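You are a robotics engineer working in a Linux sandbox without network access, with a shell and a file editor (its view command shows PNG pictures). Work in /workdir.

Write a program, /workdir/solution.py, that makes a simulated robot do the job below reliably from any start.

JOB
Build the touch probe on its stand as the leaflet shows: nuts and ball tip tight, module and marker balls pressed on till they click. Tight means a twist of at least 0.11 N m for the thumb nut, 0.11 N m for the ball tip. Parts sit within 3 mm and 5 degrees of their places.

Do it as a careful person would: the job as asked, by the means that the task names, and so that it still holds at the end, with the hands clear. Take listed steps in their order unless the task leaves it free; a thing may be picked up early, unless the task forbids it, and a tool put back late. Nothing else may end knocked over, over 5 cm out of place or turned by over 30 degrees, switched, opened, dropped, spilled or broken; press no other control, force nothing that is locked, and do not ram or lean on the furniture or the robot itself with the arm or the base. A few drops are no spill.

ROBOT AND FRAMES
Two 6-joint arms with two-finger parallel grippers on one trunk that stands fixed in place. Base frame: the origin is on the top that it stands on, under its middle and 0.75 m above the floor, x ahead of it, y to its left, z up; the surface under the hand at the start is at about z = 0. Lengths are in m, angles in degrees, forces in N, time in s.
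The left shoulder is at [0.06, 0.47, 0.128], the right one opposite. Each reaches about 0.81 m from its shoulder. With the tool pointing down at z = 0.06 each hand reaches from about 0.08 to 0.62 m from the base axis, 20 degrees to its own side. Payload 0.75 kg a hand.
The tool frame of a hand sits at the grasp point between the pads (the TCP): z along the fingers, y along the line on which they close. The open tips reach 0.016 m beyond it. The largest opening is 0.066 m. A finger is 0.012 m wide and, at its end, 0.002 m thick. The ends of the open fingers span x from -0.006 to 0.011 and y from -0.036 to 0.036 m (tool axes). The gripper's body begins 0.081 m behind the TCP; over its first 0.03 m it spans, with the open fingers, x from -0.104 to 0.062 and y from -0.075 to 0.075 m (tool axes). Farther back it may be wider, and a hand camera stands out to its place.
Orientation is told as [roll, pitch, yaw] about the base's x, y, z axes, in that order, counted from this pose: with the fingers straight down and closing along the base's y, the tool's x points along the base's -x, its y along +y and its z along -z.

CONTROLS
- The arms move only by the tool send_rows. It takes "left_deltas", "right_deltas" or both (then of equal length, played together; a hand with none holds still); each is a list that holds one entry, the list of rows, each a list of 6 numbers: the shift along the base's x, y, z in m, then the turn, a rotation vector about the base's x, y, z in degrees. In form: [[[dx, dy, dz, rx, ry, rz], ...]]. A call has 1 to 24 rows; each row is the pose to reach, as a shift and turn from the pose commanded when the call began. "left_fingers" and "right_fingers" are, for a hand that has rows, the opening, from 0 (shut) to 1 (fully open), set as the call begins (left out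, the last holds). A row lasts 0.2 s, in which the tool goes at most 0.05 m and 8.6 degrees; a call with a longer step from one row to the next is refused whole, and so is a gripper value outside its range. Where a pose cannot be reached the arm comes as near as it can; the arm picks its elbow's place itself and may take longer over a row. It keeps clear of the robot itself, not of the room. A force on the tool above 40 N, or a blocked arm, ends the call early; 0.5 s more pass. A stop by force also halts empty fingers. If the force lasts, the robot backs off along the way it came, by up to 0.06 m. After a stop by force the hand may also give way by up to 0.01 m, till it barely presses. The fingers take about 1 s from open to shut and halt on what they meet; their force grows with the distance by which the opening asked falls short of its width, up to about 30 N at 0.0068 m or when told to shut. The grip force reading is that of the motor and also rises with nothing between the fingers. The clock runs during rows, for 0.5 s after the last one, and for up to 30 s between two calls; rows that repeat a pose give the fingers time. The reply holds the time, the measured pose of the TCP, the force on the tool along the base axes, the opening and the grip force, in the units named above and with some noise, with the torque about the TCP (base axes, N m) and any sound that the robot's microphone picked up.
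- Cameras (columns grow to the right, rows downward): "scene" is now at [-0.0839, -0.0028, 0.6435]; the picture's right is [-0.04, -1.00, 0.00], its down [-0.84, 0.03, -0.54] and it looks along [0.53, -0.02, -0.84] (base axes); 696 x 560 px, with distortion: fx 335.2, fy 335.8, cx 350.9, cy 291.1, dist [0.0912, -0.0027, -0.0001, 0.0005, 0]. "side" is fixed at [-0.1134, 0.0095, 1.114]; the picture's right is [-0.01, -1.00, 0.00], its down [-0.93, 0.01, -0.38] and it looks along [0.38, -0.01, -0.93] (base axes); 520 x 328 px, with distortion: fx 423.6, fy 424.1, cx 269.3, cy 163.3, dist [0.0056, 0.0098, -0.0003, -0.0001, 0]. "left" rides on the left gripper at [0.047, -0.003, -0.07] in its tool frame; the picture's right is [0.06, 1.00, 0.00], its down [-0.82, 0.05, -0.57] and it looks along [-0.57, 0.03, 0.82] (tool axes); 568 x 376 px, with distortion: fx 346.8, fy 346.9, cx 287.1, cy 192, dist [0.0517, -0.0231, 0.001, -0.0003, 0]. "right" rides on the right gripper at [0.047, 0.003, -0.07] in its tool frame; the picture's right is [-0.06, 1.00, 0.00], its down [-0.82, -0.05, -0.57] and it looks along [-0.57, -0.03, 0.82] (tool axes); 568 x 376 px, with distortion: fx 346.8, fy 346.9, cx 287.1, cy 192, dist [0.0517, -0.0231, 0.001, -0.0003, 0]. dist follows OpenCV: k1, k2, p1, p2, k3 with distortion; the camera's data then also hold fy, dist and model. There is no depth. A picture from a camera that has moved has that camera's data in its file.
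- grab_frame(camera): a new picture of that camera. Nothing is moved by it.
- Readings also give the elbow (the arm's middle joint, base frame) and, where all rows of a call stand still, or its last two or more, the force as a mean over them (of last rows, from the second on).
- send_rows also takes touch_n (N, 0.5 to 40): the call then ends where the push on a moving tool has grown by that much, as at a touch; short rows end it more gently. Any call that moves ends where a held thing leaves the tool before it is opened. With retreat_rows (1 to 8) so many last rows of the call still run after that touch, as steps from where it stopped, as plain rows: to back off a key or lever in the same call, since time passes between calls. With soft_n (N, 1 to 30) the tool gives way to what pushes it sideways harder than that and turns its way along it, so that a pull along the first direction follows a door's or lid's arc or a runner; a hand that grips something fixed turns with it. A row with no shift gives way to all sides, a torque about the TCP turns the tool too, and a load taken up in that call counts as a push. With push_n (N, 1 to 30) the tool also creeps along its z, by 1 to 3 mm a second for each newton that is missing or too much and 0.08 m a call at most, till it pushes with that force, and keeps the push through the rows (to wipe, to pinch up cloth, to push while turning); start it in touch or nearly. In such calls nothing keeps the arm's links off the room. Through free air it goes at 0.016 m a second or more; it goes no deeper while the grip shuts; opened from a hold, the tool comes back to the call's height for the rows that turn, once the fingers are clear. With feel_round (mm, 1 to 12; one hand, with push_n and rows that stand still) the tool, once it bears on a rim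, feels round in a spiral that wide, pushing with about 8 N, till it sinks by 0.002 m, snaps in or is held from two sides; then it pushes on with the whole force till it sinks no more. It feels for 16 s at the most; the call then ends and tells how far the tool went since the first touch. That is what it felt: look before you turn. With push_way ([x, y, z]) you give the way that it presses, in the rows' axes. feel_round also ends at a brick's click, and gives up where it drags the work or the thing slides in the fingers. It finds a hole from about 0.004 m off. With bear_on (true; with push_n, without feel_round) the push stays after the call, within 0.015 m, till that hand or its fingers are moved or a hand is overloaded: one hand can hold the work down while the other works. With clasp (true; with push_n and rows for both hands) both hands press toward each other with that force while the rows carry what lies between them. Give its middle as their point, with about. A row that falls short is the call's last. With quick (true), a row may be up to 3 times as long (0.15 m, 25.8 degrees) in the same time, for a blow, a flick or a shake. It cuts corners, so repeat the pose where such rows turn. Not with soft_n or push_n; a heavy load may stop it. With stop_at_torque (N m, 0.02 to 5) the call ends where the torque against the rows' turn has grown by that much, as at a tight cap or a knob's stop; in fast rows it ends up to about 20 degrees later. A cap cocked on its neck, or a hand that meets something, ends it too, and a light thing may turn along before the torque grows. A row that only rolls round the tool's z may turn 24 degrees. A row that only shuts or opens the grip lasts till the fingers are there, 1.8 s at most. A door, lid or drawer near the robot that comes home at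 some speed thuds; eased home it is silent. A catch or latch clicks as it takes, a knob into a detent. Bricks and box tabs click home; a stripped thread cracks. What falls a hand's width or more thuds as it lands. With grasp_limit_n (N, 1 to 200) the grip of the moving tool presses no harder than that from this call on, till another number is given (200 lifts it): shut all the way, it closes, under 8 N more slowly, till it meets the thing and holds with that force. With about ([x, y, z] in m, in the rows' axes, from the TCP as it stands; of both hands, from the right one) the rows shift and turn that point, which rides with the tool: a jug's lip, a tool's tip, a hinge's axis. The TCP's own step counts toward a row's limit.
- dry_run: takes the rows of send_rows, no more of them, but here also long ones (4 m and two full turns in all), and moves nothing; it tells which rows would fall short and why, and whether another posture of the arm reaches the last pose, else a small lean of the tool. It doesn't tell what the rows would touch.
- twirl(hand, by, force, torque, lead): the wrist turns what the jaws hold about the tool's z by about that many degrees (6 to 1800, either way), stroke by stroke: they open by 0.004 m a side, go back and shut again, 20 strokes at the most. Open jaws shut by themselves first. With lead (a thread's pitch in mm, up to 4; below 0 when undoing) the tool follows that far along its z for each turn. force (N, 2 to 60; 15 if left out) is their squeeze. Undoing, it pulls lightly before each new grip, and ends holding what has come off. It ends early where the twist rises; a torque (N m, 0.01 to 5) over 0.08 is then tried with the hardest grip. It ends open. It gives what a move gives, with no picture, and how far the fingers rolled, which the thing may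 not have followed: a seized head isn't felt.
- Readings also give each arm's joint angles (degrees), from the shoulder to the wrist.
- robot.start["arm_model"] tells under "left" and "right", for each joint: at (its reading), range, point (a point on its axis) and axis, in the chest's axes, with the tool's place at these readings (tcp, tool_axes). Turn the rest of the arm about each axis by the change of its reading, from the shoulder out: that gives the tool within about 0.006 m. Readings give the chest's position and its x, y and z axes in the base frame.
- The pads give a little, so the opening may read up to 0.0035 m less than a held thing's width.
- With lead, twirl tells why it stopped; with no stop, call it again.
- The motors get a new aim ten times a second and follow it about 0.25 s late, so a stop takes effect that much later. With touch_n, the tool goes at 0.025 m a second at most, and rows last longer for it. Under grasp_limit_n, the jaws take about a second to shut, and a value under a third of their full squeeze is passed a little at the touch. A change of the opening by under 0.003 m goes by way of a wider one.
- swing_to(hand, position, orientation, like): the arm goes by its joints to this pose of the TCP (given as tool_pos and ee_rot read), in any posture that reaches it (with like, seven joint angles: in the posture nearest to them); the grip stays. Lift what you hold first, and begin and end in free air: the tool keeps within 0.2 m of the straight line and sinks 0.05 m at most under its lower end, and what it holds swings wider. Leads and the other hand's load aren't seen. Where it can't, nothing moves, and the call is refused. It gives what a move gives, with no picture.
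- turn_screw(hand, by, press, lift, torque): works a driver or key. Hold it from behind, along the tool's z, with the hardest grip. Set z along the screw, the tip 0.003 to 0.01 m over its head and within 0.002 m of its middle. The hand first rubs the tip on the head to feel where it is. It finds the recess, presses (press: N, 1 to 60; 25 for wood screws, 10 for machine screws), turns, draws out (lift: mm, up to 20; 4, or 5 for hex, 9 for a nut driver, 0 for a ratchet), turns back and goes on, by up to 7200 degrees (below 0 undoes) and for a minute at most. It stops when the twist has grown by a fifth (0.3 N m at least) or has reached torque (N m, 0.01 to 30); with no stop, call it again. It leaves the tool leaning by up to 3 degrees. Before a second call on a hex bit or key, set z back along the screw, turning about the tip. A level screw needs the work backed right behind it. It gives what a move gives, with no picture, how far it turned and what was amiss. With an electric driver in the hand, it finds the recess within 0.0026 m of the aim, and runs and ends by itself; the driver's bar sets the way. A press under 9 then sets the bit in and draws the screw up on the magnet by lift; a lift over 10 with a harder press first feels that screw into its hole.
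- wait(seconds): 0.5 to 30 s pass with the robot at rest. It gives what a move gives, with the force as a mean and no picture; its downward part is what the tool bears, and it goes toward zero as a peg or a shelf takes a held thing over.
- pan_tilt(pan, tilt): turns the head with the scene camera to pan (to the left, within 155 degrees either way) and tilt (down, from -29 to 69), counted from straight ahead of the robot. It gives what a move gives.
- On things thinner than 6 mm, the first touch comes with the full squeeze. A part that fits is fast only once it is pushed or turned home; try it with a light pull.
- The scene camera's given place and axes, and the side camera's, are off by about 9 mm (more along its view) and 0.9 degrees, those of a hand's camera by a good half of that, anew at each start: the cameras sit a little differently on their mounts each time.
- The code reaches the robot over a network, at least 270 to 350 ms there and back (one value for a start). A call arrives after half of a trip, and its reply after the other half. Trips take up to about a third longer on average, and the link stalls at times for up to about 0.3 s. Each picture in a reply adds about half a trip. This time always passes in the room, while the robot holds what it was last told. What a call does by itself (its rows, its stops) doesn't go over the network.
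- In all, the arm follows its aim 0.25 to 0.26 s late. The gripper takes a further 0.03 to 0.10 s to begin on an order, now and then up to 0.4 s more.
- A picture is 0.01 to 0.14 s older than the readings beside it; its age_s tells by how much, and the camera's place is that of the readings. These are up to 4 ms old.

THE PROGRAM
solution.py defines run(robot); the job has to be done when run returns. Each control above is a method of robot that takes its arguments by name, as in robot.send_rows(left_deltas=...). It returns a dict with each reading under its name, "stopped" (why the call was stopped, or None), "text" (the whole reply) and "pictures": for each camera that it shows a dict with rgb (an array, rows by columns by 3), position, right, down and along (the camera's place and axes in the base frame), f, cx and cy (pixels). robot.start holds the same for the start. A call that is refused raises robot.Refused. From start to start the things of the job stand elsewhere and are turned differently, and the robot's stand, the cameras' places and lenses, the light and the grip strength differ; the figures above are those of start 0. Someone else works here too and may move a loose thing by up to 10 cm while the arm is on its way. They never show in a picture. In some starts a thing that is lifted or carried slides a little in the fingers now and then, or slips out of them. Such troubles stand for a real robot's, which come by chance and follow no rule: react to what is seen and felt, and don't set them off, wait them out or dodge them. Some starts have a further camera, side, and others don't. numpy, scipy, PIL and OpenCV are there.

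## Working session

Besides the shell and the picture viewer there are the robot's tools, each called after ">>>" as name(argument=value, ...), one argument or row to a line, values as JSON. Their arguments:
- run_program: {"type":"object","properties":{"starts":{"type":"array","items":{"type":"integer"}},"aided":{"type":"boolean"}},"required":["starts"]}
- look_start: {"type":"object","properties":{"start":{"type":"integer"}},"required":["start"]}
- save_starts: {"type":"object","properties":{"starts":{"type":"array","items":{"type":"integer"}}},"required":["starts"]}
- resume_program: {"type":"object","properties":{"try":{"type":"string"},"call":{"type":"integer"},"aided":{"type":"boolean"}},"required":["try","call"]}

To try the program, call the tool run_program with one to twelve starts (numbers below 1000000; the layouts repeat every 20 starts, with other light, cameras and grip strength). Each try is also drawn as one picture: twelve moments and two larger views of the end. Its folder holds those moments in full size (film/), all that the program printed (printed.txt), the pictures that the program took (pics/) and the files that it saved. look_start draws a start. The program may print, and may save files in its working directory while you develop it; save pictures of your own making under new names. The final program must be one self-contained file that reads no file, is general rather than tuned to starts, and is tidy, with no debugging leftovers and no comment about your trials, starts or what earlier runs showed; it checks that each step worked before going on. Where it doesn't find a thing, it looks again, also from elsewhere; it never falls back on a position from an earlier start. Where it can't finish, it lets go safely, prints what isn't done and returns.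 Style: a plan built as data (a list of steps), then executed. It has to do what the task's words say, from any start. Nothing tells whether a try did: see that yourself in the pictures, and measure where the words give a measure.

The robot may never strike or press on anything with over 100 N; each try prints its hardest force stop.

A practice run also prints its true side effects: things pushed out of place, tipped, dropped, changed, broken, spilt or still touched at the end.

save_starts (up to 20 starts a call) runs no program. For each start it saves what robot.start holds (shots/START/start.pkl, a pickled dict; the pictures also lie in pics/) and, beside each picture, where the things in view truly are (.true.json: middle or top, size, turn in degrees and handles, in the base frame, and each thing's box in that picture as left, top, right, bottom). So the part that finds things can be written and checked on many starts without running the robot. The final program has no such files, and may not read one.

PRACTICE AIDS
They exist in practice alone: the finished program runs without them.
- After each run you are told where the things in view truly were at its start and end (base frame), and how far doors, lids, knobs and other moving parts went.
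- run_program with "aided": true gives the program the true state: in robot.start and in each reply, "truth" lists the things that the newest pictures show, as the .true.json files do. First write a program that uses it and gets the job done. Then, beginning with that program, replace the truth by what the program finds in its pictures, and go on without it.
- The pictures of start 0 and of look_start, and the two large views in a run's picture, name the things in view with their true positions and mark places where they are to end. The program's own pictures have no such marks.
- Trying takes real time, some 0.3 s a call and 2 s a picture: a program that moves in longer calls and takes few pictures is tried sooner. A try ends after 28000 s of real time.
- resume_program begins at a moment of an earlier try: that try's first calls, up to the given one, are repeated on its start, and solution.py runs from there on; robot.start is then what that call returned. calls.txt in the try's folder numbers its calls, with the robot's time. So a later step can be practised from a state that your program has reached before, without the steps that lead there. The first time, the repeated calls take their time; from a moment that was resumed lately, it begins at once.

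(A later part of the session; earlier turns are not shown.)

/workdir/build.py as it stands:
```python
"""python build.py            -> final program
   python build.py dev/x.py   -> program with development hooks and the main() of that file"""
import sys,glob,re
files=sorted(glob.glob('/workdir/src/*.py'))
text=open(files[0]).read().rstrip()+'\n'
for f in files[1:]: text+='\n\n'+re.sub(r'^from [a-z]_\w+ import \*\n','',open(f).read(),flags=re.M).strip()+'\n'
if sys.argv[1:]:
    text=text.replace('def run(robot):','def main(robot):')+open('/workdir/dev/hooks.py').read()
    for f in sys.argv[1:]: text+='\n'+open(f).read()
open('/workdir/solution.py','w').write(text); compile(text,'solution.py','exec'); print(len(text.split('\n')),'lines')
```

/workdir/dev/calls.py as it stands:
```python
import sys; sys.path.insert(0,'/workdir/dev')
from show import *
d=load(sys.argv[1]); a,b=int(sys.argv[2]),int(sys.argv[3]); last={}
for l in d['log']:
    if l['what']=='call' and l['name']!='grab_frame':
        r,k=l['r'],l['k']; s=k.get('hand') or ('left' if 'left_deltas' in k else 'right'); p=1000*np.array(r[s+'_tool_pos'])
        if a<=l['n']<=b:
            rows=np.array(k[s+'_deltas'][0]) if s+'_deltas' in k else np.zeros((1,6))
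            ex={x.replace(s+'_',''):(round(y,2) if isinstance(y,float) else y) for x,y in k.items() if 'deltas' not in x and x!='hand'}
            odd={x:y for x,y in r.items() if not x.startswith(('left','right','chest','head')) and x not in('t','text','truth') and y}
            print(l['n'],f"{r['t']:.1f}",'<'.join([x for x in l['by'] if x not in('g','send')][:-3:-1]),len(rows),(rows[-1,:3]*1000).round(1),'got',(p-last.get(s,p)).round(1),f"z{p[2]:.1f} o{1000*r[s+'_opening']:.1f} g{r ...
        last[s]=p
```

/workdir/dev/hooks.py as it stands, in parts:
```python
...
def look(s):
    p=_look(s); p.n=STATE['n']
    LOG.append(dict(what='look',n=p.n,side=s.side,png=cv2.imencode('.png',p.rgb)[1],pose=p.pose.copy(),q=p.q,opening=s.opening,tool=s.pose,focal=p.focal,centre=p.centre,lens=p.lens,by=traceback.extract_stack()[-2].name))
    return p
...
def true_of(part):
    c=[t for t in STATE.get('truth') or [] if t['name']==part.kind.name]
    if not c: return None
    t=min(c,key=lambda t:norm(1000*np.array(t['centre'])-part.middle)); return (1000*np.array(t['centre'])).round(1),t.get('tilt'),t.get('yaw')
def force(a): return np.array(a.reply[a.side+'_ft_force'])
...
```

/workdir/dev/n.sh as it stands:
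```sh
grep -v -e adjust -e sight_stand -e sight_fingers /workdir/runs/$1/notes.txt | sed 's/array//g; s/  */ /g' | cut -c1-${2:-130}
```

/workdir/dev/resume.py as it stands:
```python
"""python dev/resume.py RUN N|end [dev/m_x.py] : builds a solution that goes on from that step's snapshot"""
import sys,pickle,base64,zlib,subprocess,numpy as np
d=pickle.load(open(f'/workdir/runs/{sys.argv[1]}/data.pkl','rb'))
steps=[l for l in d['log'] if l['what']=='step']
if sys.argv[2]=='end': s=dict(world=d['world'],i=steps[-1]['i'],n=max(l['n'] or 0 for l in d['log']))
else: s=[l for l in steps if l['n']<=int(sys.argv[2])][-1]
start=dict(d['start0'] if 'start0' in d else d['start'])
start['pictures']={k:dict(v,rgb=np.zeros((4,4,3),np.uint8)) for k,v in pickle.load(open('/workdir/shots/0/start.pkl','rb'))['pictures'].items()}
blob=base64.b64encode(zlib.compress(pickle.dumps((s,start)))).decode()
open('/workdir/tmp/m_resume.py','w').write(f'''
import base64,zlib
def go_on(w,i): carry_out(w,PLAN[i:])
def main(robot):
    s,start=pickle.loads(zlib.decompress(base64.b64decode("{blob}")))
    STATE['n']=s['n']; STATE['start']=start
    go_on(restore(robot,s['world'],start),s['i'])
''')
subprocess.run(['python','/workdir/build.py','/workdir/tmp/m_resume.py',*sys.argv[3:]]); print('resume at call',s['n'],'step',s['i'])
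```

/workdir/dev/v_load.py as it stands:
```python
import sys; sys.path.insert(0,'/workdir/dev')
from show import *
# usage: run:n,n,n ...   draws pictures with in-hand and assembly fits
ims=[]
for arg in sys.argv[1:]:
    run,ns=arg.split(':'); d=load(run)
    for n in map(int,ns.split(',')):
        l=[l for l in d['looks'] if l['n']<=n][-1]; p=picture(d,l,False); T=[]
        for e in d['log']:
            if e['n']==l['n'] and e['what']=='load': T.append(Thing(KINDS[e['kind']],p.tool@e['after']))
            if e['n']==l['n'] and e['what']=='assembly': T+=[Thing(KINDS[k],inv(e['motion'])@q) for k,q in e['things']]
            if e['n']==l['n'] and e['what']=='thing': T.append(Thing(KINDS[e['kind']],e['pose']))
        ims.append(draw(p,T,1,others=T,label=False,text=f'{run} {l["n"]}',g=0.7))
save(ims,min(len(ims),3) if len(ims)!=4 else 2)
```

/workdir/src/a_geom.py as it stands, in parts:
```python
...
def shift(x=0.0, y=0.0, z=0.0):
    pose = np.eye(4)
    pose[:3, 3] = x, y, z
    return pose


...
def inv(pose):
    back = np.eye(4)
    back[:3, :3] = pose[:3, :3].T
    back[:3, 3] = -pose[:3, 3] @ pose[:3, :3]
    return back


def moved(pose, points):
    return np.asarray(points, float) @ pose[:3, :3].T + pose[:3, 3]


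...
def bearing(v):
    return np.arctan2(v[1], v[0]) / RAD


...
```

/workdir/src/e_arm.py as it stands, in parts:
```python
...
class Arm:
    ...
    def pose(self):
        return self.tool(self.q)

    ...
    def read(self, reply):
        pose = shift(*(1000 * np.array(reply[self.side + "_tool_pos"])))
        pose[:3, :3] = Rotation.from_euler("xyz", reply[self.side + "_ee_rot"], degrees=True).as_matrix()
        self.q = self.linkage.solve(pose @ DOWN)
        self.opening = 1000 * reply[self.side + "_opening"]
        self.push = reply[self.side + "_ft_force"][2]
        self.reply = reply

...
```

>>> run_program(
  starts=[20,23,34,38],
  aided=true,
)

```text
start 20: the program ran to its end; ended at 837 s after 472 calls; force stops 0; side effects: probe nut0 is still touched; picture: runs/014_start20/film.png
truly, at the start (base frame, m): sensor ring middle [0.361, 0.393, 0.014], turned 42.0 degrees; load cell middle [0.157, -0.05, 0.007], turned 175.0 degrees; load cell middle [0.304, -0.153, 0.007], turned -30.0 degrees; load cell middle [0.232, -0.383, 0.015], turned -109.0 degrees; tool plate middle [0.385, 0.216, 0.054], turned 26.0 degrees; spring bush middle [0.153, -0.199, 0.005], turned -177.0 degrees; spring bush middle [0.23, -0.341, 0.013], turned 76.0 degrees; spring bush middle [0.432, -0.162, 0.005], turned -141.0 degrees; probe stem middle [0.411, -0.445, 0.036], turned 119.0 degrees; marker star middle [0.191, 0.218, 0.015], turned 157.0 degrees; amplifier module middle [0.245, 0.436, 0.02], turned -174.0 degrees; thumb nut middle [0.441, -0.107, 0.008], turned 146.0 degrees; thumb nut middle [0.436, -0.225, 0.016], turned 170.0 degrees; thumb nut middle [0.262, -0.125, 0.008], turned 28.0 degrees; ball tip middle [0.261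, -0.456, 0.032], turned 66.0 degrees; marker ball middle [0.199, -0.25, 0.02], turned 104.0 degrees
truly, at the end (base frame, m): sensor ring middle [0.28, 0.001, 0.042], turned 30.0 degrees; load cell middle [0.298, 0.03, 0.05], turned -171.0 degrees; load cell middle [0.246, 0.001, 0.05], turned 0.0 degrees; load cell middle [0.297, -0.029, 0.05], turned -109.0 degrees; tool plate middle [0.28, 0.0, 0.103], turned 30.0 degrees; spring bush middle [0.262, 0.032, 0.069], turned -161.0 degrees; spring bush middle [0.262, -0.031, 0.069], turned 93.0 degrees; spring bush middle [0.316, 0.001, 0.069], turned -96.0 degrees; probe stem middle [0.411, -0.445, 0.036], turned 119.0 degrees; marker star middle [0.191, 0.218, 0.015], turned 157.0 degrees; amplifier module middle [0.28, 0.001, 0.042], turned 91.0 degrees; thumb nut middle [0.316, 0.0, 0.088], turned 12.0 degrees; thumb nut middle [0.436, -0.225, 0.016], turned 170.0 degrees; thumb nut middle [0.262, -0.125, 0.008], turned 28.0 degrees; ball tip middle [0.261, -0.456, 0.032], turned 66.0 degrees; marker ball middle [0.199, -0.25, 0.02], turned 104.0 degrees
halt
real 661 calls 518

start 23: the program ran to its end; ended at 636 s after 341 calls; force stops 0; side effects: none; picture: runs/014_start23/film.png
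truly, at the start (base frame, m): sensor ring middle [0.331, 0.467, 0.011], turned -5.0 degrees; load cell middle [0.474, -0.144, 0.007], turned 123.0 degrees; load cell middle [0.229, -0.261, 0.007], turned 5.0 degrees; load cell middle [0.531, -0.271, 0.007], turned 50.0 degrees; tool plate middle [0.339, 0.232, 0.054], turned -114.0 degrees; spring bush middle [0.226, 0.004, 0.005], turned 20.0 degrees; spring bush middle [0.562, -0.439, 0.005], turned 177.0 degrees; spring bush middle [0.499, -0.467, 0.013], turned -38.0 degrees; probe stem middle [0.481, -0.365, 0.036], turned 54.0 degrees; marker star middle [0.211, 0.149, 0.011], turned 67.0 degrees; amplifier module middle [0.315, 0.054, 0.012], turned -116.0 degrees; thumb nut middle [0.252, -0.458, 0.016], turned -165.0 degrees; thumb nut middle [0.328, -0.177, 0.008], turned 64.0 degrees; thumb nut middle [0.383, -0.345, 0.016], turned -73.0 degrees; ball tip middle [0.361, -0.479, 0.032], turned 177.0 degrees; marker ball middle [0.456, -0.004, 0.012], turned -73.0 degrees
truly, at the end (base frame, m): sensor ring middle [0.329, -0.051, 0.042], turned 149.0 degrees; load cell middle [0.296, -0.051, 0.05], turned 63.0 degrees; load cell middle [0.229, -0.261, 0.007], turned 5.0 degrees; load cell middle [0.347, -0.022, 0.05], turned -175.0 degrees; tool plate middle [0.339, 0.232, 0.054], turned -114.0 degrees; spring bush middle [0.226, 0.004, 0.005], turned 20.0 degrees; spring bush middle [0.562, -0.439, 0.005], turned 177.0 degrees; spring bush middle [0.499, -0.467, 0.013], turned -38.0 degrees; probe stem middle [0.481, -0.365, 0.036], turned 54.0 degrees; marker star middle [0.211, 0.149, 0.011], turned 67.0 degrees; amplifier module middle [0.33, -0.052, 0.045], turned -93.0 degrees; thumb nut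 middle [0.252, -0.458, 0.016], turned -165.0 degrees; thumb nut middle [0.328, -0.177, 0.008], turned 64.0 degrees; thumb nut middle [0.383, -0.345, 0.016], turned -73.0 degrees; ball tip middle [0.361, -0.479, 0.032], turned 177.0 degrees; marker ball middle [0.456, -0.004, 0.012], turned -73.0 degrees
Traceback (most recent call last):
  File "solution.py", line 1525, in build_in
    return _bi(w,step)
  File "solution.py", line 1414, in build_in
    if not inspect(world, arm, part, bearing(-(part.pose @ inv(grasp.grip))[:3, 0])):
                                                           ~~~^^^^^^^^^^^^
  File "solution.py", line 62, in inv
    back[:3, :3] = pose[:3, :3].T
                   ~~~~^^^^^^^^
TypeError: 'NoneType' object is not subscriptable
real 507 calls 379

start 34: the program ran to its end; ended at 942 s after 539 calls; force stops 0; side effects: probe nut2 is still touched; picture: runs/014_start34/film.png
truly, at the start (base frame, m): sensor ring middle [0.373, 0.401, 0.014], turned -179.0 degrees; load cell middle [0.459, -0.457, 0.015], turned 178.0 degrees; load cell middle [0.406, -0.157, 0.007], turned 59.0 degrees; load cell middle [0.309, -0.552, 0.007], turned 78.0 degrees; tool plate middle [0.439, 0.195, 0.054], turned -36.0 degrees; spring bush middle [0.254, -0.473, 0.013], turned -79.0 degrees; spring bush middle [0.207, -0.352, 0.005], turned -75.0 degrees; spring bush middle [0.295, -0.329, 0.013], turned 148.0 degrees; probe stem middle [0.372, -0.214, 0.028], turned 26.0 degrees; marker star middle [0.28, 0.185, 0.015], turned 160.0 degrees; amplifier module middle [0.263, 0.369, 0.02], turned 153.0 degrees; thumb nut middle [0.49, -0.424, 0.016], turned -7.0 degrees; thumb nut middle [0.503, -0.231, 0.008], turned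 85.0 degrees; thumb nut middle [0.242, -0.213, 0.008], turned -53.0 degrees; ball tip middle [0.346, -0.159, 0.024], turned 84.0 degrees; marker ball middle [0.383, -0.407, 0.02], turned -158.0 degrees
truly, at the end (base frame, m): sensor ring middle [0.329, -0.048, 0.042], turned 31.0 degrees; load cell middle [0.296, -0.049, 0.05], turned 44.0 degrees; load cell middle [0.346, -0.018, 0.05], turned 75.0 degrees; load cell middle [0.347, -0.078, 0.05], turned 153.0 degrees; tool plate middle [0.329, -0.048, 0.103], turned -90.0 degrees; spring bush middle [0.312, -0.079, 0.069], turned -17.0 degrees; spring bush middle [0.366, -0.048, 0.069], turned -76.0 degrees; spring bush middle [0.312, -0.017, 0.069], turned -156.0 degrees; probe stem middle [0.372, -0.214, 0.028], turned 26.0 degrees; marker star middle [0.28, 0.185, 0.015], turned 160.0 degrees; amplifier module middle [0.329, -0.049, 0.042], turned 90.0 degrees; thumb nut middle [0.49, -0.424, 0.016], turned -7.0 degrees; thumb nut middle [0.503, -0.231, 0.008], turned 85.0 degrees; thumb nut middle [0.369, -0.047, 0.092], turned -95.0 degrees; ball tip middle [0.346, -0.159, 0.024], turned 84.0 degrees; marker ball middle [0.383, -0.407, 0.02], turned -158.0 degrees
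halt
real 655 calls 564

start 38: the program ran to its end; ended at 509 s after 265 calls; force stops 1, the hardest at 40 N; side effects: none; picture: runs/014_start38/film.png
truly, at the start (base frame, m): sensor ring middle [0.389, 0.467, 0.011], turned 113.0 degrees; load cell middle [0.405, -0.408, 0.015], turned 131.0 degrees; load cell middle [0.423, -0.119, 0.007], turned -66.0 degrees; load cell middle [0.211, -0.348, 0.007], turned 27.0 degrees; tool plate middle [0.446, 0.203, 0.054], turned -81.0 degrees; spring bush middle [0.335, -0.427, 0.013], turned -137.0 degrees; spring bush middle [0.507, -0.123, 0.005], turned 108.0 degrees; spring bush middle [0.34, -0.209, 0.005], turned -131.0 degrees; probe stem middle [0.4, -0.346, 0.036], turned -78.0 degrees; marker star middle [0.236, 0.221, 0.015], turned -72.0 degrees; amplifier module middle [0.395, 0.356, 0.02], turned -112.0 degrees; thumb nut middle [0.302, -0.168, 0.008], turned 102.0 degrees; thumb nut middle [0.196, -0.447, 0.008], turned -149.0 degrees; thumb nut middle [0.508, -0.377, 0.016], turned 25.0 degrees; ball tip middle [0.219, -0.235, 0.024], turned 120.0 degrees; marker ball middle [0.368, -0.45, 0.02], turned -177.0 degrees
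truly, at the end (base frame, m): sensor ring middle [0.331, -0.051, 0.042], turned 150.0 degrees; load cell middle [0.298, -0.051, 0.05], turned 161.0 degrees; load cell middle [0.349, -0.021, 0.05], turned -35.0 degrees; load cell middle [0.211, -0.348, 0.007], turned 27.0 degrees; tool plate middle [0.446, 0.203, 0.054], turned -81.0 degrees; spring bush middle [0.335, -0.427, 0.013], turned -137.0 degrees; spring bush middle [0.507, -0.123, 0.005], turned 108.0 degrees; spring bush middle [0.34, -0.209, 0.005], turned -131.0 degrees; probe stem middle [0.4, -0.346, 0.036], turned -78.0 degrees; marker star middle [0.236, 0.221, 0.015], turned -72.0 degrees; amplifier module middle [0.343, -0.163, 0.012], turned -102.0 degrees; thumb nut middle [0.302, -0.168, 0.008], turned 102.0 degrees; thumb nut middle [0.196, -0.447, 0.008], turned -149.0 degrees; thumb nut middle [0.508, -0.377, 0.016], turned 25.0 degrees; ball tip middle [0.219, -0.235, 0.024], turned 120.0 degrees; marker ball middle [0.368, -0.45, 0.02], turned -177.0 degrees
Traceback (most recent call last):
  File "solution.py", line 1525, in build_in
    return _bi(w,step)
  File "solution.py", line 1414, in build_in
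    if not inspect(world, arm, part, bearing(-(part.pose @ inv(grasp.grip))[:3, 0])):
                                                           ~~~^^^^^^^^^^^^
  File "solution.py", line 62, in inv
    back[:3, :3] = pose[:3, :3].T
                   ~~~~^^^^^^^^
TypeError: 'NoneType' object is not subscriptable
real 415 calls 286
```

```bash
cd /workdir; bash dev/n.sh 014_start20 120 | head -90
```

```text
36 ==== step 0 amplifier module
105 ==== step 0 amplifier module
105 plan_grasp module cost 4.6 left open 34 lean 0
109 judge module [245.69 435.88 16.28] tilt 2 score 0.64 views 2 true (([245., 436., 20.]), 0, -174.0)
109 plan_grasp module cost 4.6 left open 34 lean 0
118 pick_up True opening 19.0 grip-plan [0.14 0. 0.52 0.1 0.06 0.11]
121 sight_load 0.77 [ 0.25 0.12 -0.42 -0.44 0.06 0.14]
121 sight_assembly 0.81 [-0.26 0.54 0.41 0.03] stand [278.4 -0.4 0.4 0. 0.2]
131 sink to 1.5 at 3.3 miss [0.42 0.42] askew [ 0.2 0.1 -0. ] F [ 1.7 -4.2 5.9]
131 sink to -3.0 at 3.3 miss [0.42 0.42] askew [ 0.2 0.1 -0. ] F [ 1.7 -4.2 5.9]
131 insert True
141 sight_assembly 0.75 [ 0.05 0.34 -0.14 0.04] stand [278.4 -0. 0.3 0. 0.2]
141 ==== step 1 sensor ring
141 plan_grasp ring cost 8.7 left open 42 lean 0
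145 judge ring [359.45 393.21 14.97] tilt 1 score 0.85 views 2 true (([361., 393., 14.]), 0, 42.0)
145 plan_grasp ring cost 8.6 left open 42 lean 0
154 pick_up True opening 28.0 grip-plan [ 0.58 0. -0.27 -0.08 0.17 -0.18]
157 sight_load 0.78 [-0.52 -0.74 0.24 -0.01 -0.2 0.07]
157 sight_assembly 0.89 [-0.2 0.01 0.04 0.02] stand [278.2 -0. 0.3 0. 0.2]
160 sink to 43.5 at 42.0 miss [0.67 0.4 ] askew [-0.1 -0.1 0.2] F [ 2.4 -6.8 -0.6]
166 sink to -3.0 at -0.1 miss [0.37 0.57] askew [1.1 0.4 0. ] F [-1.6 0.5 10.5]
166 insert True
169 sight_assembly 0.52 [-0.15 -0.25 -0.13 0.07] stand [278.1 -0.3 0.2 0. 0.3]
169 ==== step 2 load cell
169 plan_grasp cell cost 7.5 left open 34 lean 0
173 judge cell [154.96 -51.59 6.43] tilt 0 score 0.54 views 2 true (([157., -50., 7.]), 0, 175.0)
173 plan_grasp cell cost 7.5 left open 34 lean 0
182 pick_up True opening 18.1 grip-plan [-0.09 0. -1.08 0.32 -0.2 -0.04]
185 sight_load 0.72 [-0.15 -0.06 -0.52 0.01 0.33 0. ]
185 sight_assembly 0.58 [ 0.12 -0.32 0.16 -0.12] stand [278.2 -0.6 0.3 0. 0.2]
193 sink to 0.5 at 1.2 miss [0.6 0.57] askew [ 0.2 0.2 -0. ] F [-0.3 -1.8 6.5]
193 sink to -3.0 at 1.2 miss [0.6 0.57] askew [ 0.2 0.2 -0. ] F [-0.3 -1.8 6.5]
193 insert True
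196 sight_assembly 0.62 [ 0.19 -0.01 0.05 0.01] stand [278.4 -0.6 0.4 0. 0.2]
196 ==== step 3 load cell
196 plan_grasp cell cost 6.2 right open 34 lean 0
201 judge cell [ 302.45 -154.25 8.52] tilt 0 score 0.63 views 2 true (([ 304., -153., 7.]), 0, -30.0)
201 plan_grasp cell cost 6.1 right open 34 lean 0
210 pick_up True opening 18.2 grip-plan [ 0.21 0. 0.06 -0.33 0.18 -0.07]
213 sight_load 0.78 [0.47 0.05 0.74 0.04 0.02 0. ]
213 sight_assembly 0.56 [ 0.04 -0.34 0.08 -0.15] stand [278.4 -0.9 0.5 0. 0. ]
224 sink to 0.5 at 1.3 miss [-0.82 -0.36] askew [-0.2 0.3 0.1] F [ 0.2 -2.4 7.9]
224 sink to -3.0 at 1.3 miss [-0.82 -0.36] askew [-0.2 0.3 0.1] F [ 0.2 -2.4 7.9]
224 insert True
227 sight_assembly 0.6 [ 0.17 0.35 0.77 -0.28] stand [278.6 -0.6 1.2 0. -0.3]
227 ==== step 4 load cell
227 plan_grasp cell cost 6.4 right open 34 lean 0
231 judge cell [ 229.95 -384.45 16.63] tilt 0 score 0.63 views 2 true (([ 232., -383., 15.]), 0, -109.0)
231 plan_grasp cell cost 6.6 right open 34 lean 0
240 pick_up True opening 18.5 grip-plan [-0.56 0. -1.13 0.13 -0.27 -0.15]
243 sight_load 0.77 [ 0.55 -0.02 0.01 -0.06 -0.01 0. ]
243 sight_assembly 0.64 [-0.03 -0.03 -0.19 -0.17] stand [278.6 -0.6 1.1 0. -0.4]
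256 sink to 0.5 at 1.6 miss [0.23 0.51] askew [-0.1 0.1 -0.1] F [-1.1 -1.8 7. ]
256 sink to -3.0 at 1.6 miss [0.23 0.51] askew [-0.1 0.1 -0.1] F [-1.1 -1.8 7. ]
256 insert True
259 sight_assembly 0.6 [ 0.18 0.35 -0.16 0.02] stand [278.7 -0.3 0.9 0. -0.4]
259 ==== step 5 tool plate
259 plan_grasp plate cost 4.1 left open 24 lean 10
264 judge plate [383.86 215.8 55.31] tilt 0 score 0.58 views 2 true (([385., 216., 54.]), 0, 26.0)
264 plan_grasp plate cost 4.1 left open 24 lean 10
276 pick_up True opening 10.8 grip-plan [-1.03 0. -1.59 -0.14 -0.28 -0.05]
279 sight_load 0.51 [-0.37 0.67 0.31 -0.43 -0.3 -0.11]
279 sight_assembly 0.0 [0. 0. 0. 0.] stand [278.7 -0.3 0.9 0. -0.4]
287 sink to 22.5 at 21.0 miss [ 0.7 -0.33] askew [-0.2 -0.3 -0.1] F [ 2.4 -5.6 0.1]
293 sink to -3.0 at -0.4 miss [0.01 1.17] askew [ 0.9 0.1 -0.2] F [ 1.4 -5.1 8. ]
293 insert True
296 sight_assembly 0.51 [ 0.11 0.08 -0.02 0.16] stand [278.8 -0.2 0.9 0. -0.2]
296 ==== step 6 spring bush
296 plan_grasp bush cost 6.8 right open 30 lean 10
302 judge bush [ 429.82 -164.55 6.58] tilt 0 score 0.87 views 2 true (([ 432., -162., 5.]), 0, -141.0)
302 plan_grasp bush cost 6.5 right open 30 lean 10
311 pick_up True opening 14.3 grip-plan [-0.38 0. 0.24 0.33 -0.05 0.01]
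314 sight_load 0.72 [ 0.12 0. 0.43 -0.07 -0.62 -0.05]
314 sight_assembly 0.68 [-0.47 -0.23 -0.66 0.44] stand [278.4 -0.4 0.2 0. 0.2]
325 sink to 15.5 at 18.8 miss [ 0.23 -0.44] askew [-0.1 -0.1 -0.1] F [-0.1 -0.9 6.5]
337 sink to 15.5 at 18.7 miss [ 0.84 -0.51] askew [-0.3 0.1 -0.1] F [0.5 4. 8.1]
352 sink to 15.5 at 15.1 miss [ 0.24 -0.17] askew [ 0.2 0. -0. ] F [ 0.3 -1.2 1.4]
355 sink to -3.0 at 0.7 miss [ 0.29 -0.55] askew [-0.3 0.1 0.2] F [2.2 4.4 8.1]
355 insert True
358 sight_assembly 0.56 [-0.15 -0.35 0.12 0.02] stand [278.2 -0.8 0.3 0. 0.2]
358 ==== step 7 spring bush
358 plan_grasp bush cost 5.5 right open 30 lean 0
362 judge bush [ 151.3 -200.38 5.73] tilt 0 score 0.87 views 2 true (([ 153., -199., 5.]), 0, -177.0)
362 plan_grasp bush cost 5.4 right open 30 lean 0
372 pick_up True opening 14.2 grip-plan [-0.9 0. -0.52 0.13 -0.24 0.17]
375 sight_load 0.78 [ 0.73 0.03 0.74 0.08 -0.46 -0. ]
375 sight_assembly 0.48 [ 0.2 0.01 0.06 -0.1 ] stand [278.4 -0.8 0.4 0. 0.1]
390 sink to 15.5 at 12.9 miss [-0.34 -0.15] askew [ 0.1 -0. -0.2] F [0.6 1.9 4.3]
393 sink to -3.0 at -0.0 miss [ 0. -0.02] askew [-0.1 -0. -0.3] F [1.9 3.1 7. ]
393 insert True
```

```bash
cd /workdir; bash dev/n.sh 014_start38 120 | head -22; bash dev/n.sh 014_start38 120 | tail -3;  bash dev/n.sh 014_start23 120 | head -14; bash dev/n.sh 014_start23 120 | tail -3; for s in 20 23 34 38; do python dev/calls.py 014_start$s 0 1000 | grep -e heard -e stopped | cut -c1-250; done
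```

```text
36 ==== step 0 amplifier module
105 ==== step 0 amplifier module
105 plan_grasp module cost 6.4 left open 34 lean 10
109 judge module [400.16 358.16 18.41] tilt 1 score 0.65 views 2 true (([395., 356., 20.]), 0, -112.0)
109 plan_grasp module cost 6.4 left open 34 lean 10
118 pick_up True opening 18.5 grip-plan [-0.05 0. -0.94 0.44 -0.01 0.11]
122 sight_load 0.8 [-0.11 -0.16 -0.38 0.26 0.66 -0.3 ]
122 sight_assembly 0.85 [-0.38 0.8 0.08 -0.06] stand [334.7 -48. 0.1 0. 0.2]
136 sink to 1.5 at 2.9 miss [0.25 1.03] askew [ 0.3 -0. 0. ] F [ 3. -6.8 8.5]
136 sink to -3.0 at 2.9 miss [0.25 1.03] askew [ 0.3 -0. 0. ] F [ 3. -6.8 8.5]
136 insert True
146 sight_assembly 0.66 [ 0.95 -1.59 -0.21 0.07] stand [335.7 -49.6 -0.1 0. 0.3]
146 ==== step 1 sensor ring
146 plan_grasp ring cost 10.3 left open 42 lean 10
151 judge ring [393.46 468.22 11.9 ] tilt 6 score 0.82 views 2 true (([389., 467., 11.]), 6, 113.0)
151 plan_grasp ring cost 10.5 left open 42 lean 10
160 pick_up True opening 27.7 grip-plan [ 0.49 0. -0.3 0.26 0.07 -0.07]
163 sight_load 0.85 [-0.14 0.84 0.42 0.06 -0.04 0.15]
163 sight_assembly 0.88 [ 0.49 -0. -0.1 -0.01] stand [336.2 -49.6 -0.2 0. 0.3]
172 sink to 43.5 at 39.4 miss [ 0.99 -0.27] askew [-0.4 -0.2 0.3] F [ 3.6 -9.1 0.1]
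178 sink to -3.0 at 0.2 miss [0.32 0.72] askew [0.9 0.4 0. ] F [ 0.2 -0.4 6.7]
178 insert True
265 sight_assembly 0.54 [ 0.2 0.03 0.55 -0.01] stand [336.2 -50. 1.2 0. 0.2]
265 ==== step 4 load cell
265 plan_grasp cell cost inf
36 ==== step 0 amplifier module
105 ==== step 0 amplifier module
105 plan_grasp module cost 6.1 right open 34 lean 10
110 judge module [312.47 57.5 9.51] tilt 1 score 0.64 views 2 true (([315., 54., 12.]), 0, -116.0)
110 plan_grasp module cost 6.2 right open 34 lean 10
119 pick_up True opening 18.6 grip-plan [ 0.27 0. 0.26 -0.03 0.02 -0.18]
122 sight_load 0.81 [ 0.57 0.06 -0.32 0.03 0.45 0.21]
122 sight_assembly 0.88 [ 0.17 -0.22 -0.15 0.01] stand [326.8 -47.4 -0.1 0. 0.4]
133 sink to 1.5 at 4.4 miss [ 0.36 -1.46] askew [-0.4 0.1 -0.2] F [-0.7 -0.7 6.2]
144 sink to 1.5 at 5.0 miss [-0.84 -3.14] askew [-0.8 0.2 0.2] F [3.4 4.1 6.8]
154 sink to 1.5 at 4.2 miss [0.41 0.09] askew [-0.1 -0.1 0.2] F [-3.2 -3.1 5.8]
166 sink to 1.5 at 5.4 miss [-1.72 -1.39] askew [-0.5 0.4 -0.1] F [2.2 2.1 5.9]
181 sink to 1.5 at 4.4 miss [-0.98 0.61] askew [-0.1 -0.1 -0.1] F [ 2.6 -3.4 6.7]
193 sink to 1.5 at 5.4 miss [-1.15 -0.61] askew [-0.2 0.3 0. ] F [0.3 0.9 6. ]
341 sight_assembly 0.55 [ 0.02 0.34 -0.15 0.08] stand [326.7 -47.9 0.3 0. -0.3]
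341 ==== step 4 load cell
341 plan_grasp cell cost inf
135 283.6 press<build_in 4 [-1.1  2.5 -6.8] got [-0.1 -0.4 -4.4] z57.5 o19.0 g34 F [5.2, -11.4, 15.7]  {'heard': 'snap'}
169 322.6 press<build_in 4 [-1.2  3.3 -9. ] got [ 0.2  0.2 -2.7] z57.8 o19.1 g24 F [-1.4, 3.2, 15.7]  {'heard': 'snap'}
139 294.3 press<build_in 4 [-1.5  3.6 -8.7] got [ 0.3 -0.1 -1.7] z55.8 o18.5 g33 F [2.8, -7.6, 15.5]  {'heard': 'snap'}
142 299.6 press<build_in 4 [-1.7  4.  -8.4] got [-0.2 -0.3 -0.1] z55.7 o18.5 g33 F [2.2, -3.9, 4.0]  {'stopped': 'stopped in row 4 (left hand): the force on the tool passed its limit at 40 N (the readings are from after the stop); the commanded pose 
143 301.2 press<build_in 4 [  6.2 -17.   55.9] got [  5.4 -16.9  39.7] z95.4 o18.5 g33 F [0.4, -2.7, -1.8]  {'heard': 'pop', 'stops so far': '1, the hardest at 40 N'}
```

```bash
cd /workdir; python dev/calls.py 014_start20 122 140 | cut -c1-150; echo; python dev/calls.py 014_start34 164 172 | cut -c1-150; echo; bash dev/n.sh 014_start34 120 | grep -e "====" -e sink -e insert -e pick_up | cut -c1-100
```

```text
122 265.4 move<steer 4 [  1.9  -2.6 -11. ] got [-0.2 -4.5  0.7] z84.0 o19.0 g33 F [0.4, -3.0, 1.2]  
123 266.8 move<steer 3 [-0.2  4.9 -5. ] got [-0.9  3.6 -2.3] z81.7 o19.0 g33 F [-0.4, 0.5, 1.0]  
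124 268.4 move<steer 4 [ 1.9  0.4 -9.5] got [ 2.   2.4 -7.7] z74.0 o19.0 g33 F [1.0, -0.5, 2.2]  
125 269.7 move<steer 2 [-2.5 -2.5 -1.9] got [-0.6  0.  -5.3] z68.7 o19.0 g32 F [-2.1, 5.4, -0.1]  
126 271.0 move<steer 2 [-0.4 -1.8 -0.3] got [-1.3 -3.2  0.2] z68.9 o19.0 g33 F [-0.7, 0.7, 1.4]  
127 272.3 move<steer 2 [ 1.6  1.8 -0.4] got [ 0.4  0.5 -3.5] z65.4 o19.0 g33 F [1.4, -3.2, 0.9]  
128 273.3 move<steer 1 [ 0.5  0.9 -0. ] got [1.3 0.5 0.1] z65.5 o19.0 g33 F [0.7, -2.3, 0.8]  
129 274.4 move<steer 1 [-0.8  0.4 -0. ] got [-1.1  0.  -1.3] z64.2 o19.0 g33 F [1.1, -3.8, 1.1]  
130 275.6 move<steer 2 [ 0.3  0.4 -2.4] got [-0.1 -0.1 -0.1] z64.1 o19.0 g33 F [0.7, -3.3, 1.7]  
131 277.0 move<steer 3 [ 1.5  1.1 -2.5] got [-0.1  0.2 -1.7] z62.4 o19.0 g34 F [1.7, -4.2, 5.9]  
132 278.7 press<build_in 4 [-0.9  2.2 -7. ] got [-0.1 -0.2 -0.2] z62.2 o19.0 g33 F [1.4, -5.5, 6.7]  
133 280.3 press<build_in 4 [-1.   2.3 -6.9] got [-0.1  0.1 -0.2] z62.0 o19.0 g33 F [0.1, -1.9, 9.4]  
134 282.0 press<build_in 4 [-1.   2.4 -6.9] got [-0.1  0.2 -0.1] z61.9 o19.0 g32 F [0.2, -3.2, 14.6]  
135 283.6 press<build_in 4 [-1.1  2.5 -6.8] got [-0.1 -0.4 -4.4] z57.5 o19.0 g34 F [5.2, -11.4, 15.7]  {'heard': 'snap'}
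136 285.2 press<build_in 4 [-1.1  2.6 -6.8] got [ 0.   0.  -0.1] z57.4 o19.0 g33 F [3.8, -10.5, 20.6]  
137 286.9 press<build_in 4 [-1.2  2.7 -6.7] got [ 0.2  0.1 -0.1] z57.3 o19.0 g33 F [4.3, -8.2, 23.5]  
138 288.6 press<build_in 4 [  6.4 -14.9  41. ] got [ 0.  -0.1  0.2] z57.5 o19.0 g33 F [-0.6, -0.6, -9.0]  
139 290.0 set_fingers<let_go 2 [0. 0. 0.] got [0.5 1.8 0.3] z57.8 o26.1 g0 F [0.3, 0.7, -0.8] {'fingers': 0.39} 
140 292.3 move<steer 7 [ 0.6 -0.9 48.1] got [ 1.5  1.6 37. ] z94.8 o26.1 g0 F [0.8, -1.8, -2.3]  

164 315.8 move<steer 2 [ 1.3 -1.9  0.1] got [ 0.  -0.2  0. ] z61.4 o19.1 g24 F [-3.6, 4.1, 1.5]  
165 317.0 move<steer 1 [ 0.2 -1.5  0. ] got [0.4 0.1 0. ] z61.4 o19.1 g24 F [-3.1, 3.8, 4.1]  
166 318.0 move<steer 1 [-0.4 -1.7  0. ] got [-0.1 -0.2  0. ] z61.4 o19.1 g24 F [-4.0, 5.5, 3.6]  
167 319.3 move<steer 2 [ 0.6 -1.  -2.5] got [-0.6 -0.6 -0.6] z60.8 o19.1 g24 F [-4.0, 4.8, 10.6]  
168 321.0 press<build_in 4 [-1.1  3.2 -9.1] got [-0.2  0.1 -0.3] z60.5 o19.1 g24 F [-6.4, 10.5, 9.1]  
169 322.6 press<build_in 4 [-1.2  3.3 -9. ] got [ 0.2  0.2 -2.7] z57.8 o19.1 g24 F [-1.4, 3.2, 15.7]  {'heard': 'snap'}
170 324.4 press<build_in 4 [-1.3  3.4 -8.9] got [ 0.1 -0.1 -0.1] z57.7 o19.1 g24 F [-0.3, 1.1, 20.1]  
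171 326.0 press<build_in 4 [-1.4  3.5 -8.8] got [ 0.   0.  -0.1] z57.6 o19.1 g24 F [-3.4, 3.4, 22.0]  
172 327.7 press<build_in 4 [-1.4  3.7 -8.7] got [ 0.  -0.2 -0.3] z57.3 o19.1 g24 F [-2.0, 2.0, 24.8]  

36 ==== step 0 amplifier module
105 ==== step 0 amplifier module
118 pick_up True opening 19.1 grip-plan [-1.13 0. -0.44 0.03 -0.15 -0.01]
131 sink to 1.5 at 4.7 miss [0.47 2.83] askew [ 0.8 -0.2 0. ] F [ 2.1 -4.8 7.4]
144 sink to 1.5 at 3.7 miss [-0.31 1.44] askew [0.5 0.2 0.1] F [ 2.2 -4.5 10.7]
156 sink to 1.5 at 4.0 miss [-0.14 0.51] askew [ 0.3 0.2 -0.3] F [ 3. -6. 7.6]
167 sink to 1.5 at 2.1 miss [ 1.13 -0.36] askew [0.1 0.2 0.3] F [-4. 4.8 10.6]
167 sink to -3.0 at 2.1 miss [ 1.13 -0.36] askew [0.1 0.2 0.3] F [-4. 4.8 10.6]
167 insert True
177 ==== step 1 sensor ring
191 pick_up True opening 27.9 grip-plan [ 0.46 0. -0.11 0.03 0.03 0.42]
203 sink to 43.5 at 47.2 miss [-0.86 0.33] askew [ 0.3 0.4 -0.1] F [ 3.1 -4.1 7. ]
206 sink to 43.5 at 46.9 miss [-0.5 0.12] askew [-0.3 -0.2 -0.3] F [-0.4 1.2 7.3]
218 sink to 43.5 at 47.8 miss [-1.09 1.9 ] askew [ 0.4 0.3 -0. ] F [ 2.9 -5.5 7.6]
233 sink to 43.5 at 41.6 miss [ 0.7 -0.07] askew [-0.2 -0.2 -0.1] F [ 0.4 -1.5 0. ]
238 sink to -3.0 at 1.3 miss [-0.23 0.06] askew [ 0.4 -0. 0.1] F [ 1.1 -0.6 12. ]
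238 insert True
241 ==== step 2 load cell
257 pick_up False opening 34.2 
257 ==== step 2 load cell
270 pick_up True opening 18.6 grip-plan [-0.54 0. -0.83 0.1 -0.03 0.28]
284 sink to 0.5 at 1.5 miss [ 0.53 -0.41] askew [-0. 0.1 -0.1] F [ 0.7 -0.2 10.4]
284 sink to -3.0 at 1.5 miss [ 0.53 -0.41] askew [-0. 0.1 -0.1] F [ 0.7 -0.2 10.4]
284 insert True
287 ==== step 3 load cell
301 pick_up True opening 18.8 grip-plan [-0.88 0. -0.87 -0.12 -0.39 -0.43]
315 sink to 0.5 at 0.5 miss [-0.18 0.37] askew [-0.1 0.1 0.1] F [2.7 4.1 4.7]
316 sink to -3.0 at 0.5 miss [-0.12 0.28] askew [-0.4 0.2 -0. ] F [2.2 2.9 6.7]
316 insert True
319 ==== step 4 load cell
332 pick_up True opening 17.9 grip-plan [-0.86 0. -0.42 -0.35 -0.28 0.37]
343 sink to 0.5 at 5.2 miss [-1.66 -0.38] askew [-0. 0. 0.3] F [0.6 0.8 7.5]
357 sink to 0.5 at 1.0 miss [-0.28 0.53] askew [0.1 0.1 0.1] F [-2.4 -2.9 6.5]
357 sink to -3.0 at 1.0 miss [-0.28 0.53] askew [0.1 0.1 0.1] F [-2.4 -2.9 6.5]
357 insert True
360 ==== step 5 tool plate
381 pick_up False opening 23.8 
381 ==== step 5 tool plate
395 pick_up True opening 11.0 grip-plan [ 1.6 0. -2.47 -0.06 0.35 0.12]
411 sink to 22.5 at 19.8 miss [-0.2 -1.38] askew [-0.3 0. -0. ] F [ 2. -3.6 0.3]
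415 sink to -3.0 at 0.3 miss [ 0.26 -1.09] askew [-0.1 -0. -0.2] F [ 1.6 -2.8 6. ]
415 insert True
418 ==== step 6 spring bush
432 pick_up True opening 14.5 grip-plan [ 0.51 0. -0.87 -0.21 0.33 -0.07]
448 sink to 15.5 at 15.0 miss [0.23 0.1 ] askew [-0. 0.1 0.1] F [ 0.4 -0.3 2.1]
451 sink to -3.0 at 0.2 miss [-0.22 0.23] askew [-0.1 0.2 0.1] F [ 0. -0.1 10.4]
451 insert True
454 ==== step 7 spring bush
469 pick_up True opening 15.0 grip-plan [ 0.04 0. -2.9 -0.18 -0.08 0.16]
477 sink to 15.5 at 9.5 miss [0.13 0.4 ] askew [ 0.1 -0.2 -0.1] F [3.2 4.8 0.7]
479 sink to -3.0 at 5.6 miss [-0.69 0.38] askew [-0.5 0.2 -0.2] F [0.9 1.6 6.5]
479 insert True
482 ==== step 8 spring bush
495 pick_up True opening 14.6 grip-plan [-0.26 0. -0.16 0.19 0.32 0.05]
508 sink to 15.5 at 14.0 miss [-0.49 0.22] askew [-0.3 0.1 -0.1] F [1.8 3.3 1.5]
512 sink to -3.0 at -0.5 miss [-0.42 -0.06] askew [-0.7 0.4 -0.1] F [ 0.2 -0.4 12.1]
512 insert True
515 ==== step 9 thumb nut
528 pick_up True opening 18.5 grip-plan [-0.18 0. -1.21 -0.32 -0.06 -0.02]
539 sink to 5.5 at 11.3 miss [-2.31 -0.94] askew [-0.3 0.3 0. ] F [1.9 1.5 8.9]
```

```bash
cd /workdir; bash dev/n.sh 014_start20 120 | tail -22; python dev/calls.py 014_start20 455 480 | cut -c1-150; python dev/v_load.py 014_start23:122 014_start34:122 014_start20:121,460
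```

```text
409 pick_up True opening 14.5 grip-plan [-1.52 0. -1.03 -0.03 -0.36 0.27]
412 sight_load 0.69 [ 0.92 -0.01 -0.67 0.05 -0.19 0. ]
412 sight_assembly 0.6 [-0.32 0. 0.12 -0.07] stand [278.3 -0.7 0.4 0. 0. ]
422 sink to 15.5 at 15.0 miss [0.16 0.09] askew [-0.2 -0. -0.1] F [ 1.3 -0.3 1.3]
426 sink to -3.0 at -0.2 miss [-0.17 0.06] askew [-0.1 0.3 -0.1] F [ 0.5 -0.8 6.5]
426 insert True
429 sight_assembly 0.61 [ 0.34 0.07 0.59 -0.02] stand [278.6 -0.6 0.9 0. 0. ]
429 ==== step 9 thumb nut
429 plan_grasp nut cost 8.3 right open 34 lean 0
433 judge nut [ 437.41 -110.14 9.41] tilt 0 score 0.84 views 2 true (([ 441., -107., 8.]), 0, 146.0)
433 plan_grasp nut cost 7.9 right open 34 lean 0
444 pick_up False opening 34.1 
444 ==== step 9 thumb nut
444 plan_grasp nut cost 8.2 right open 34 lean 0
448 judge nut [ 438.08 -109.68 9.28] tilt 0 score 0.84 views 2 true (([ 441., -107., 8.]), 0, 146.0)
448 plan_grasp nut cost 8.0 right open 34 lean 0
458 pick_up True opening 18.2 grip-plan [-0.12 0. -0.12 0.03 -0.41 -0.03]
461 sight_load 0.59 [ 0.97 0.02 1.56 0.01 7.45 -0.01]
461 sight_assembly 0.66 [ 0.1 -0.04 -0.9 0.08] stand [278.7 -0.7 0. 0. 0.1]
472 sink to 5.5 at 7.4 miss [0.41 0.29] askew [ 0.2 -0.1 0.2] F [1.8 2.5 8.7]
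472 sink to -3.0 at 7.4 miss [0.41 0.29] askew [ 0.2 -0.1 0.2] F [1.8 2.5 8.7]
472 insert True
455 809.6 move<steer 2 [-0.5  0.2 -4.1] got [-0.3 -0.2 -3.9] z27.2 o33.8 g0 F [0.3, 1.2, 2.4]  
456 810.7 move<steer 1 [-0.1  0.5 -1.6] got [-0.2  0.4 -0.8] z26.4 o33.8 g0 F [0.8, 0.9, 1.5]  
457 812.2 set_fingers<pick_up 2 [0. 0. 0.] got [ 0.   0.  -0.9] z25.5 o18.2 g33 F [-0.1, 0.0, 5.3] {'fingers': 0.0} 
458 814.5 move<steer 7 [ 2.1  2.3 49.4] got [-0.6 -0.1 28.4] z53.9 o18.2 g34 F [0.3, 0.2, -2.1]  
459 819.3 move<fly 20 [-126.8  108.2   77.6] got [-123.7  110.8   94.3] z148.2 o18.2 g34 F [-4.9, -8.3, -3.0]  
460 821.1 move<steer 4 [-1.  -3.4 -6.8] got [ -1.6  -1.1 -19.7] z128.5 o18.2 g33 F [4.5, 10.1, 0.4]  
462 823.4 move<steer 4 [ -1.6   0.3 -12.2] got [ -0.9  -1.3 -11.1] z117.4 o18.2 g33 F [4.3, 7.7, 0.0]  
463 824.8 move<steer 3 [-0.8 -0.5 -5.2] got [-1.1 -0.7 -5.1] z112.3 o18.2 g33 F [4.0, 7.3, 0.1]  
464 826.0 move<steer 2 [ 0.2 -0.7 -2.1] got [-1.4 -2.   0.2] z112.5 o18.2 g33 F [-0.5, -2.7, -2.4]  
465 827.3 move<steer 2 [ 2.   2.8 -0.6] got [1.1 2.1 2.3] z114.8 o18.2 g33 F [-1.7, -3.2, -2.4]  
466 828.5 move<steer 2 [ 1.1 -0.2 -3.5] got [1.7 1.9 0.8] z115.6 o18.2 g33 F [-1.0, -0.9, -0.5]  
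467 829.8 move<steer 2 [-1.4 -2.5 -1.6] got [-0.5 -2.9 -0.5] z115.1 o18.2 g33 F [-2.1, -4.4, -0.9]  
468 831.3 move<steer 3 [-1.4  2.2 -3.7] got [ 0.   0.  -1.9] z113.2 o18.2 g33 F [-1.9, -4.6, -0.1]  
469 832.4 move<steer 1 [-0.6  1.  -0.9] got [ 0.2  2.4 -0.2] z113.0 o18.2 g33 F [0.4, 0.6, 1.6]  
470 833.8 move<steer 3 [-0.8 -1.4 -4.8] got [-0.5  0.1 -2.1] z110.9 o18.2 g33 F [0.9, 1.0, 1.5]  
471 835.3 move<steer 3 [-0.1 -1.6 -3.6] got [-0.4 -0.7 -2.1] z108.8 o18.2 g34 F [-2.1, -4.0, 3.6]  
472 836.5 move<steer 2 [ 0.1 -0.8 -2.5] got [-0.3 -1.  -3.7] z105.1 o18.2 g32 F [1.8, 2.5, 8.7]  
```

View /workdir/tmp/a.png

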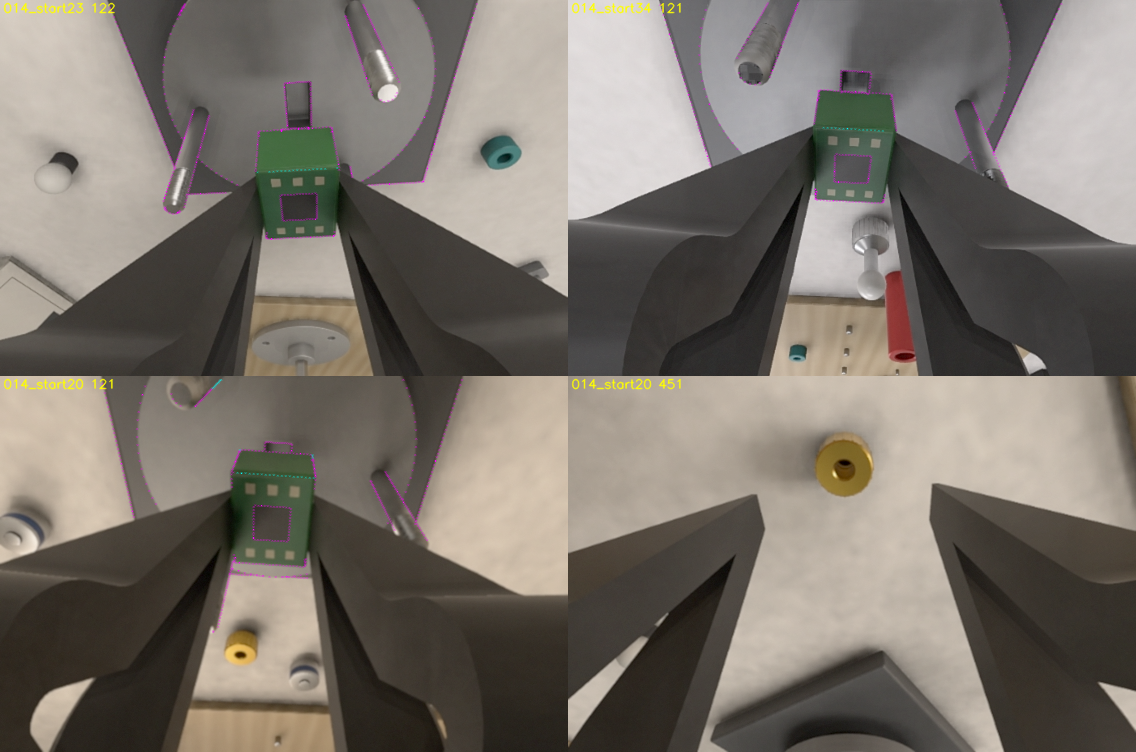

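```bash
cd /workdir
cat > dev/m_x.py <<'E'
def go_on(w,i):
    a=[a for a in w.arms if a.load][0]; a.read(w.robot.start); part=a.load
    post=moved(inv(a.pose),w.stand.pose[:3,3]); print('post bearing in tool',bearing(post).round(),'q',a.q)
    for k in range(3):
        r=w.robot.twirl(hand=a.side,by=(40,90,360)[k],force=15,torque=0.16,lead=1.5); a.read(r); a.aim=a.q.copy()
        print(r['text'] if k==0 else {x:y for x,y in r.items() if not x.startswith(('left','right','chest','head')) and x not in('text','truth','pictures') and y})
        print(a.q,a.pose[:3,3],a.opening,force(a))
        a.look(); part.pose=w.stand.pose@shift(36,0,80); print(true_of(part))
E
python dev/resume.py 014_start20 end dev/m_x.py; tail -2 runs/014_start20/calls.txt | cut -c1-200
```

```text
1555 lines
resume at call 472 step 9
471 835.3 s send_rows
472 836.5 s send_rows
```

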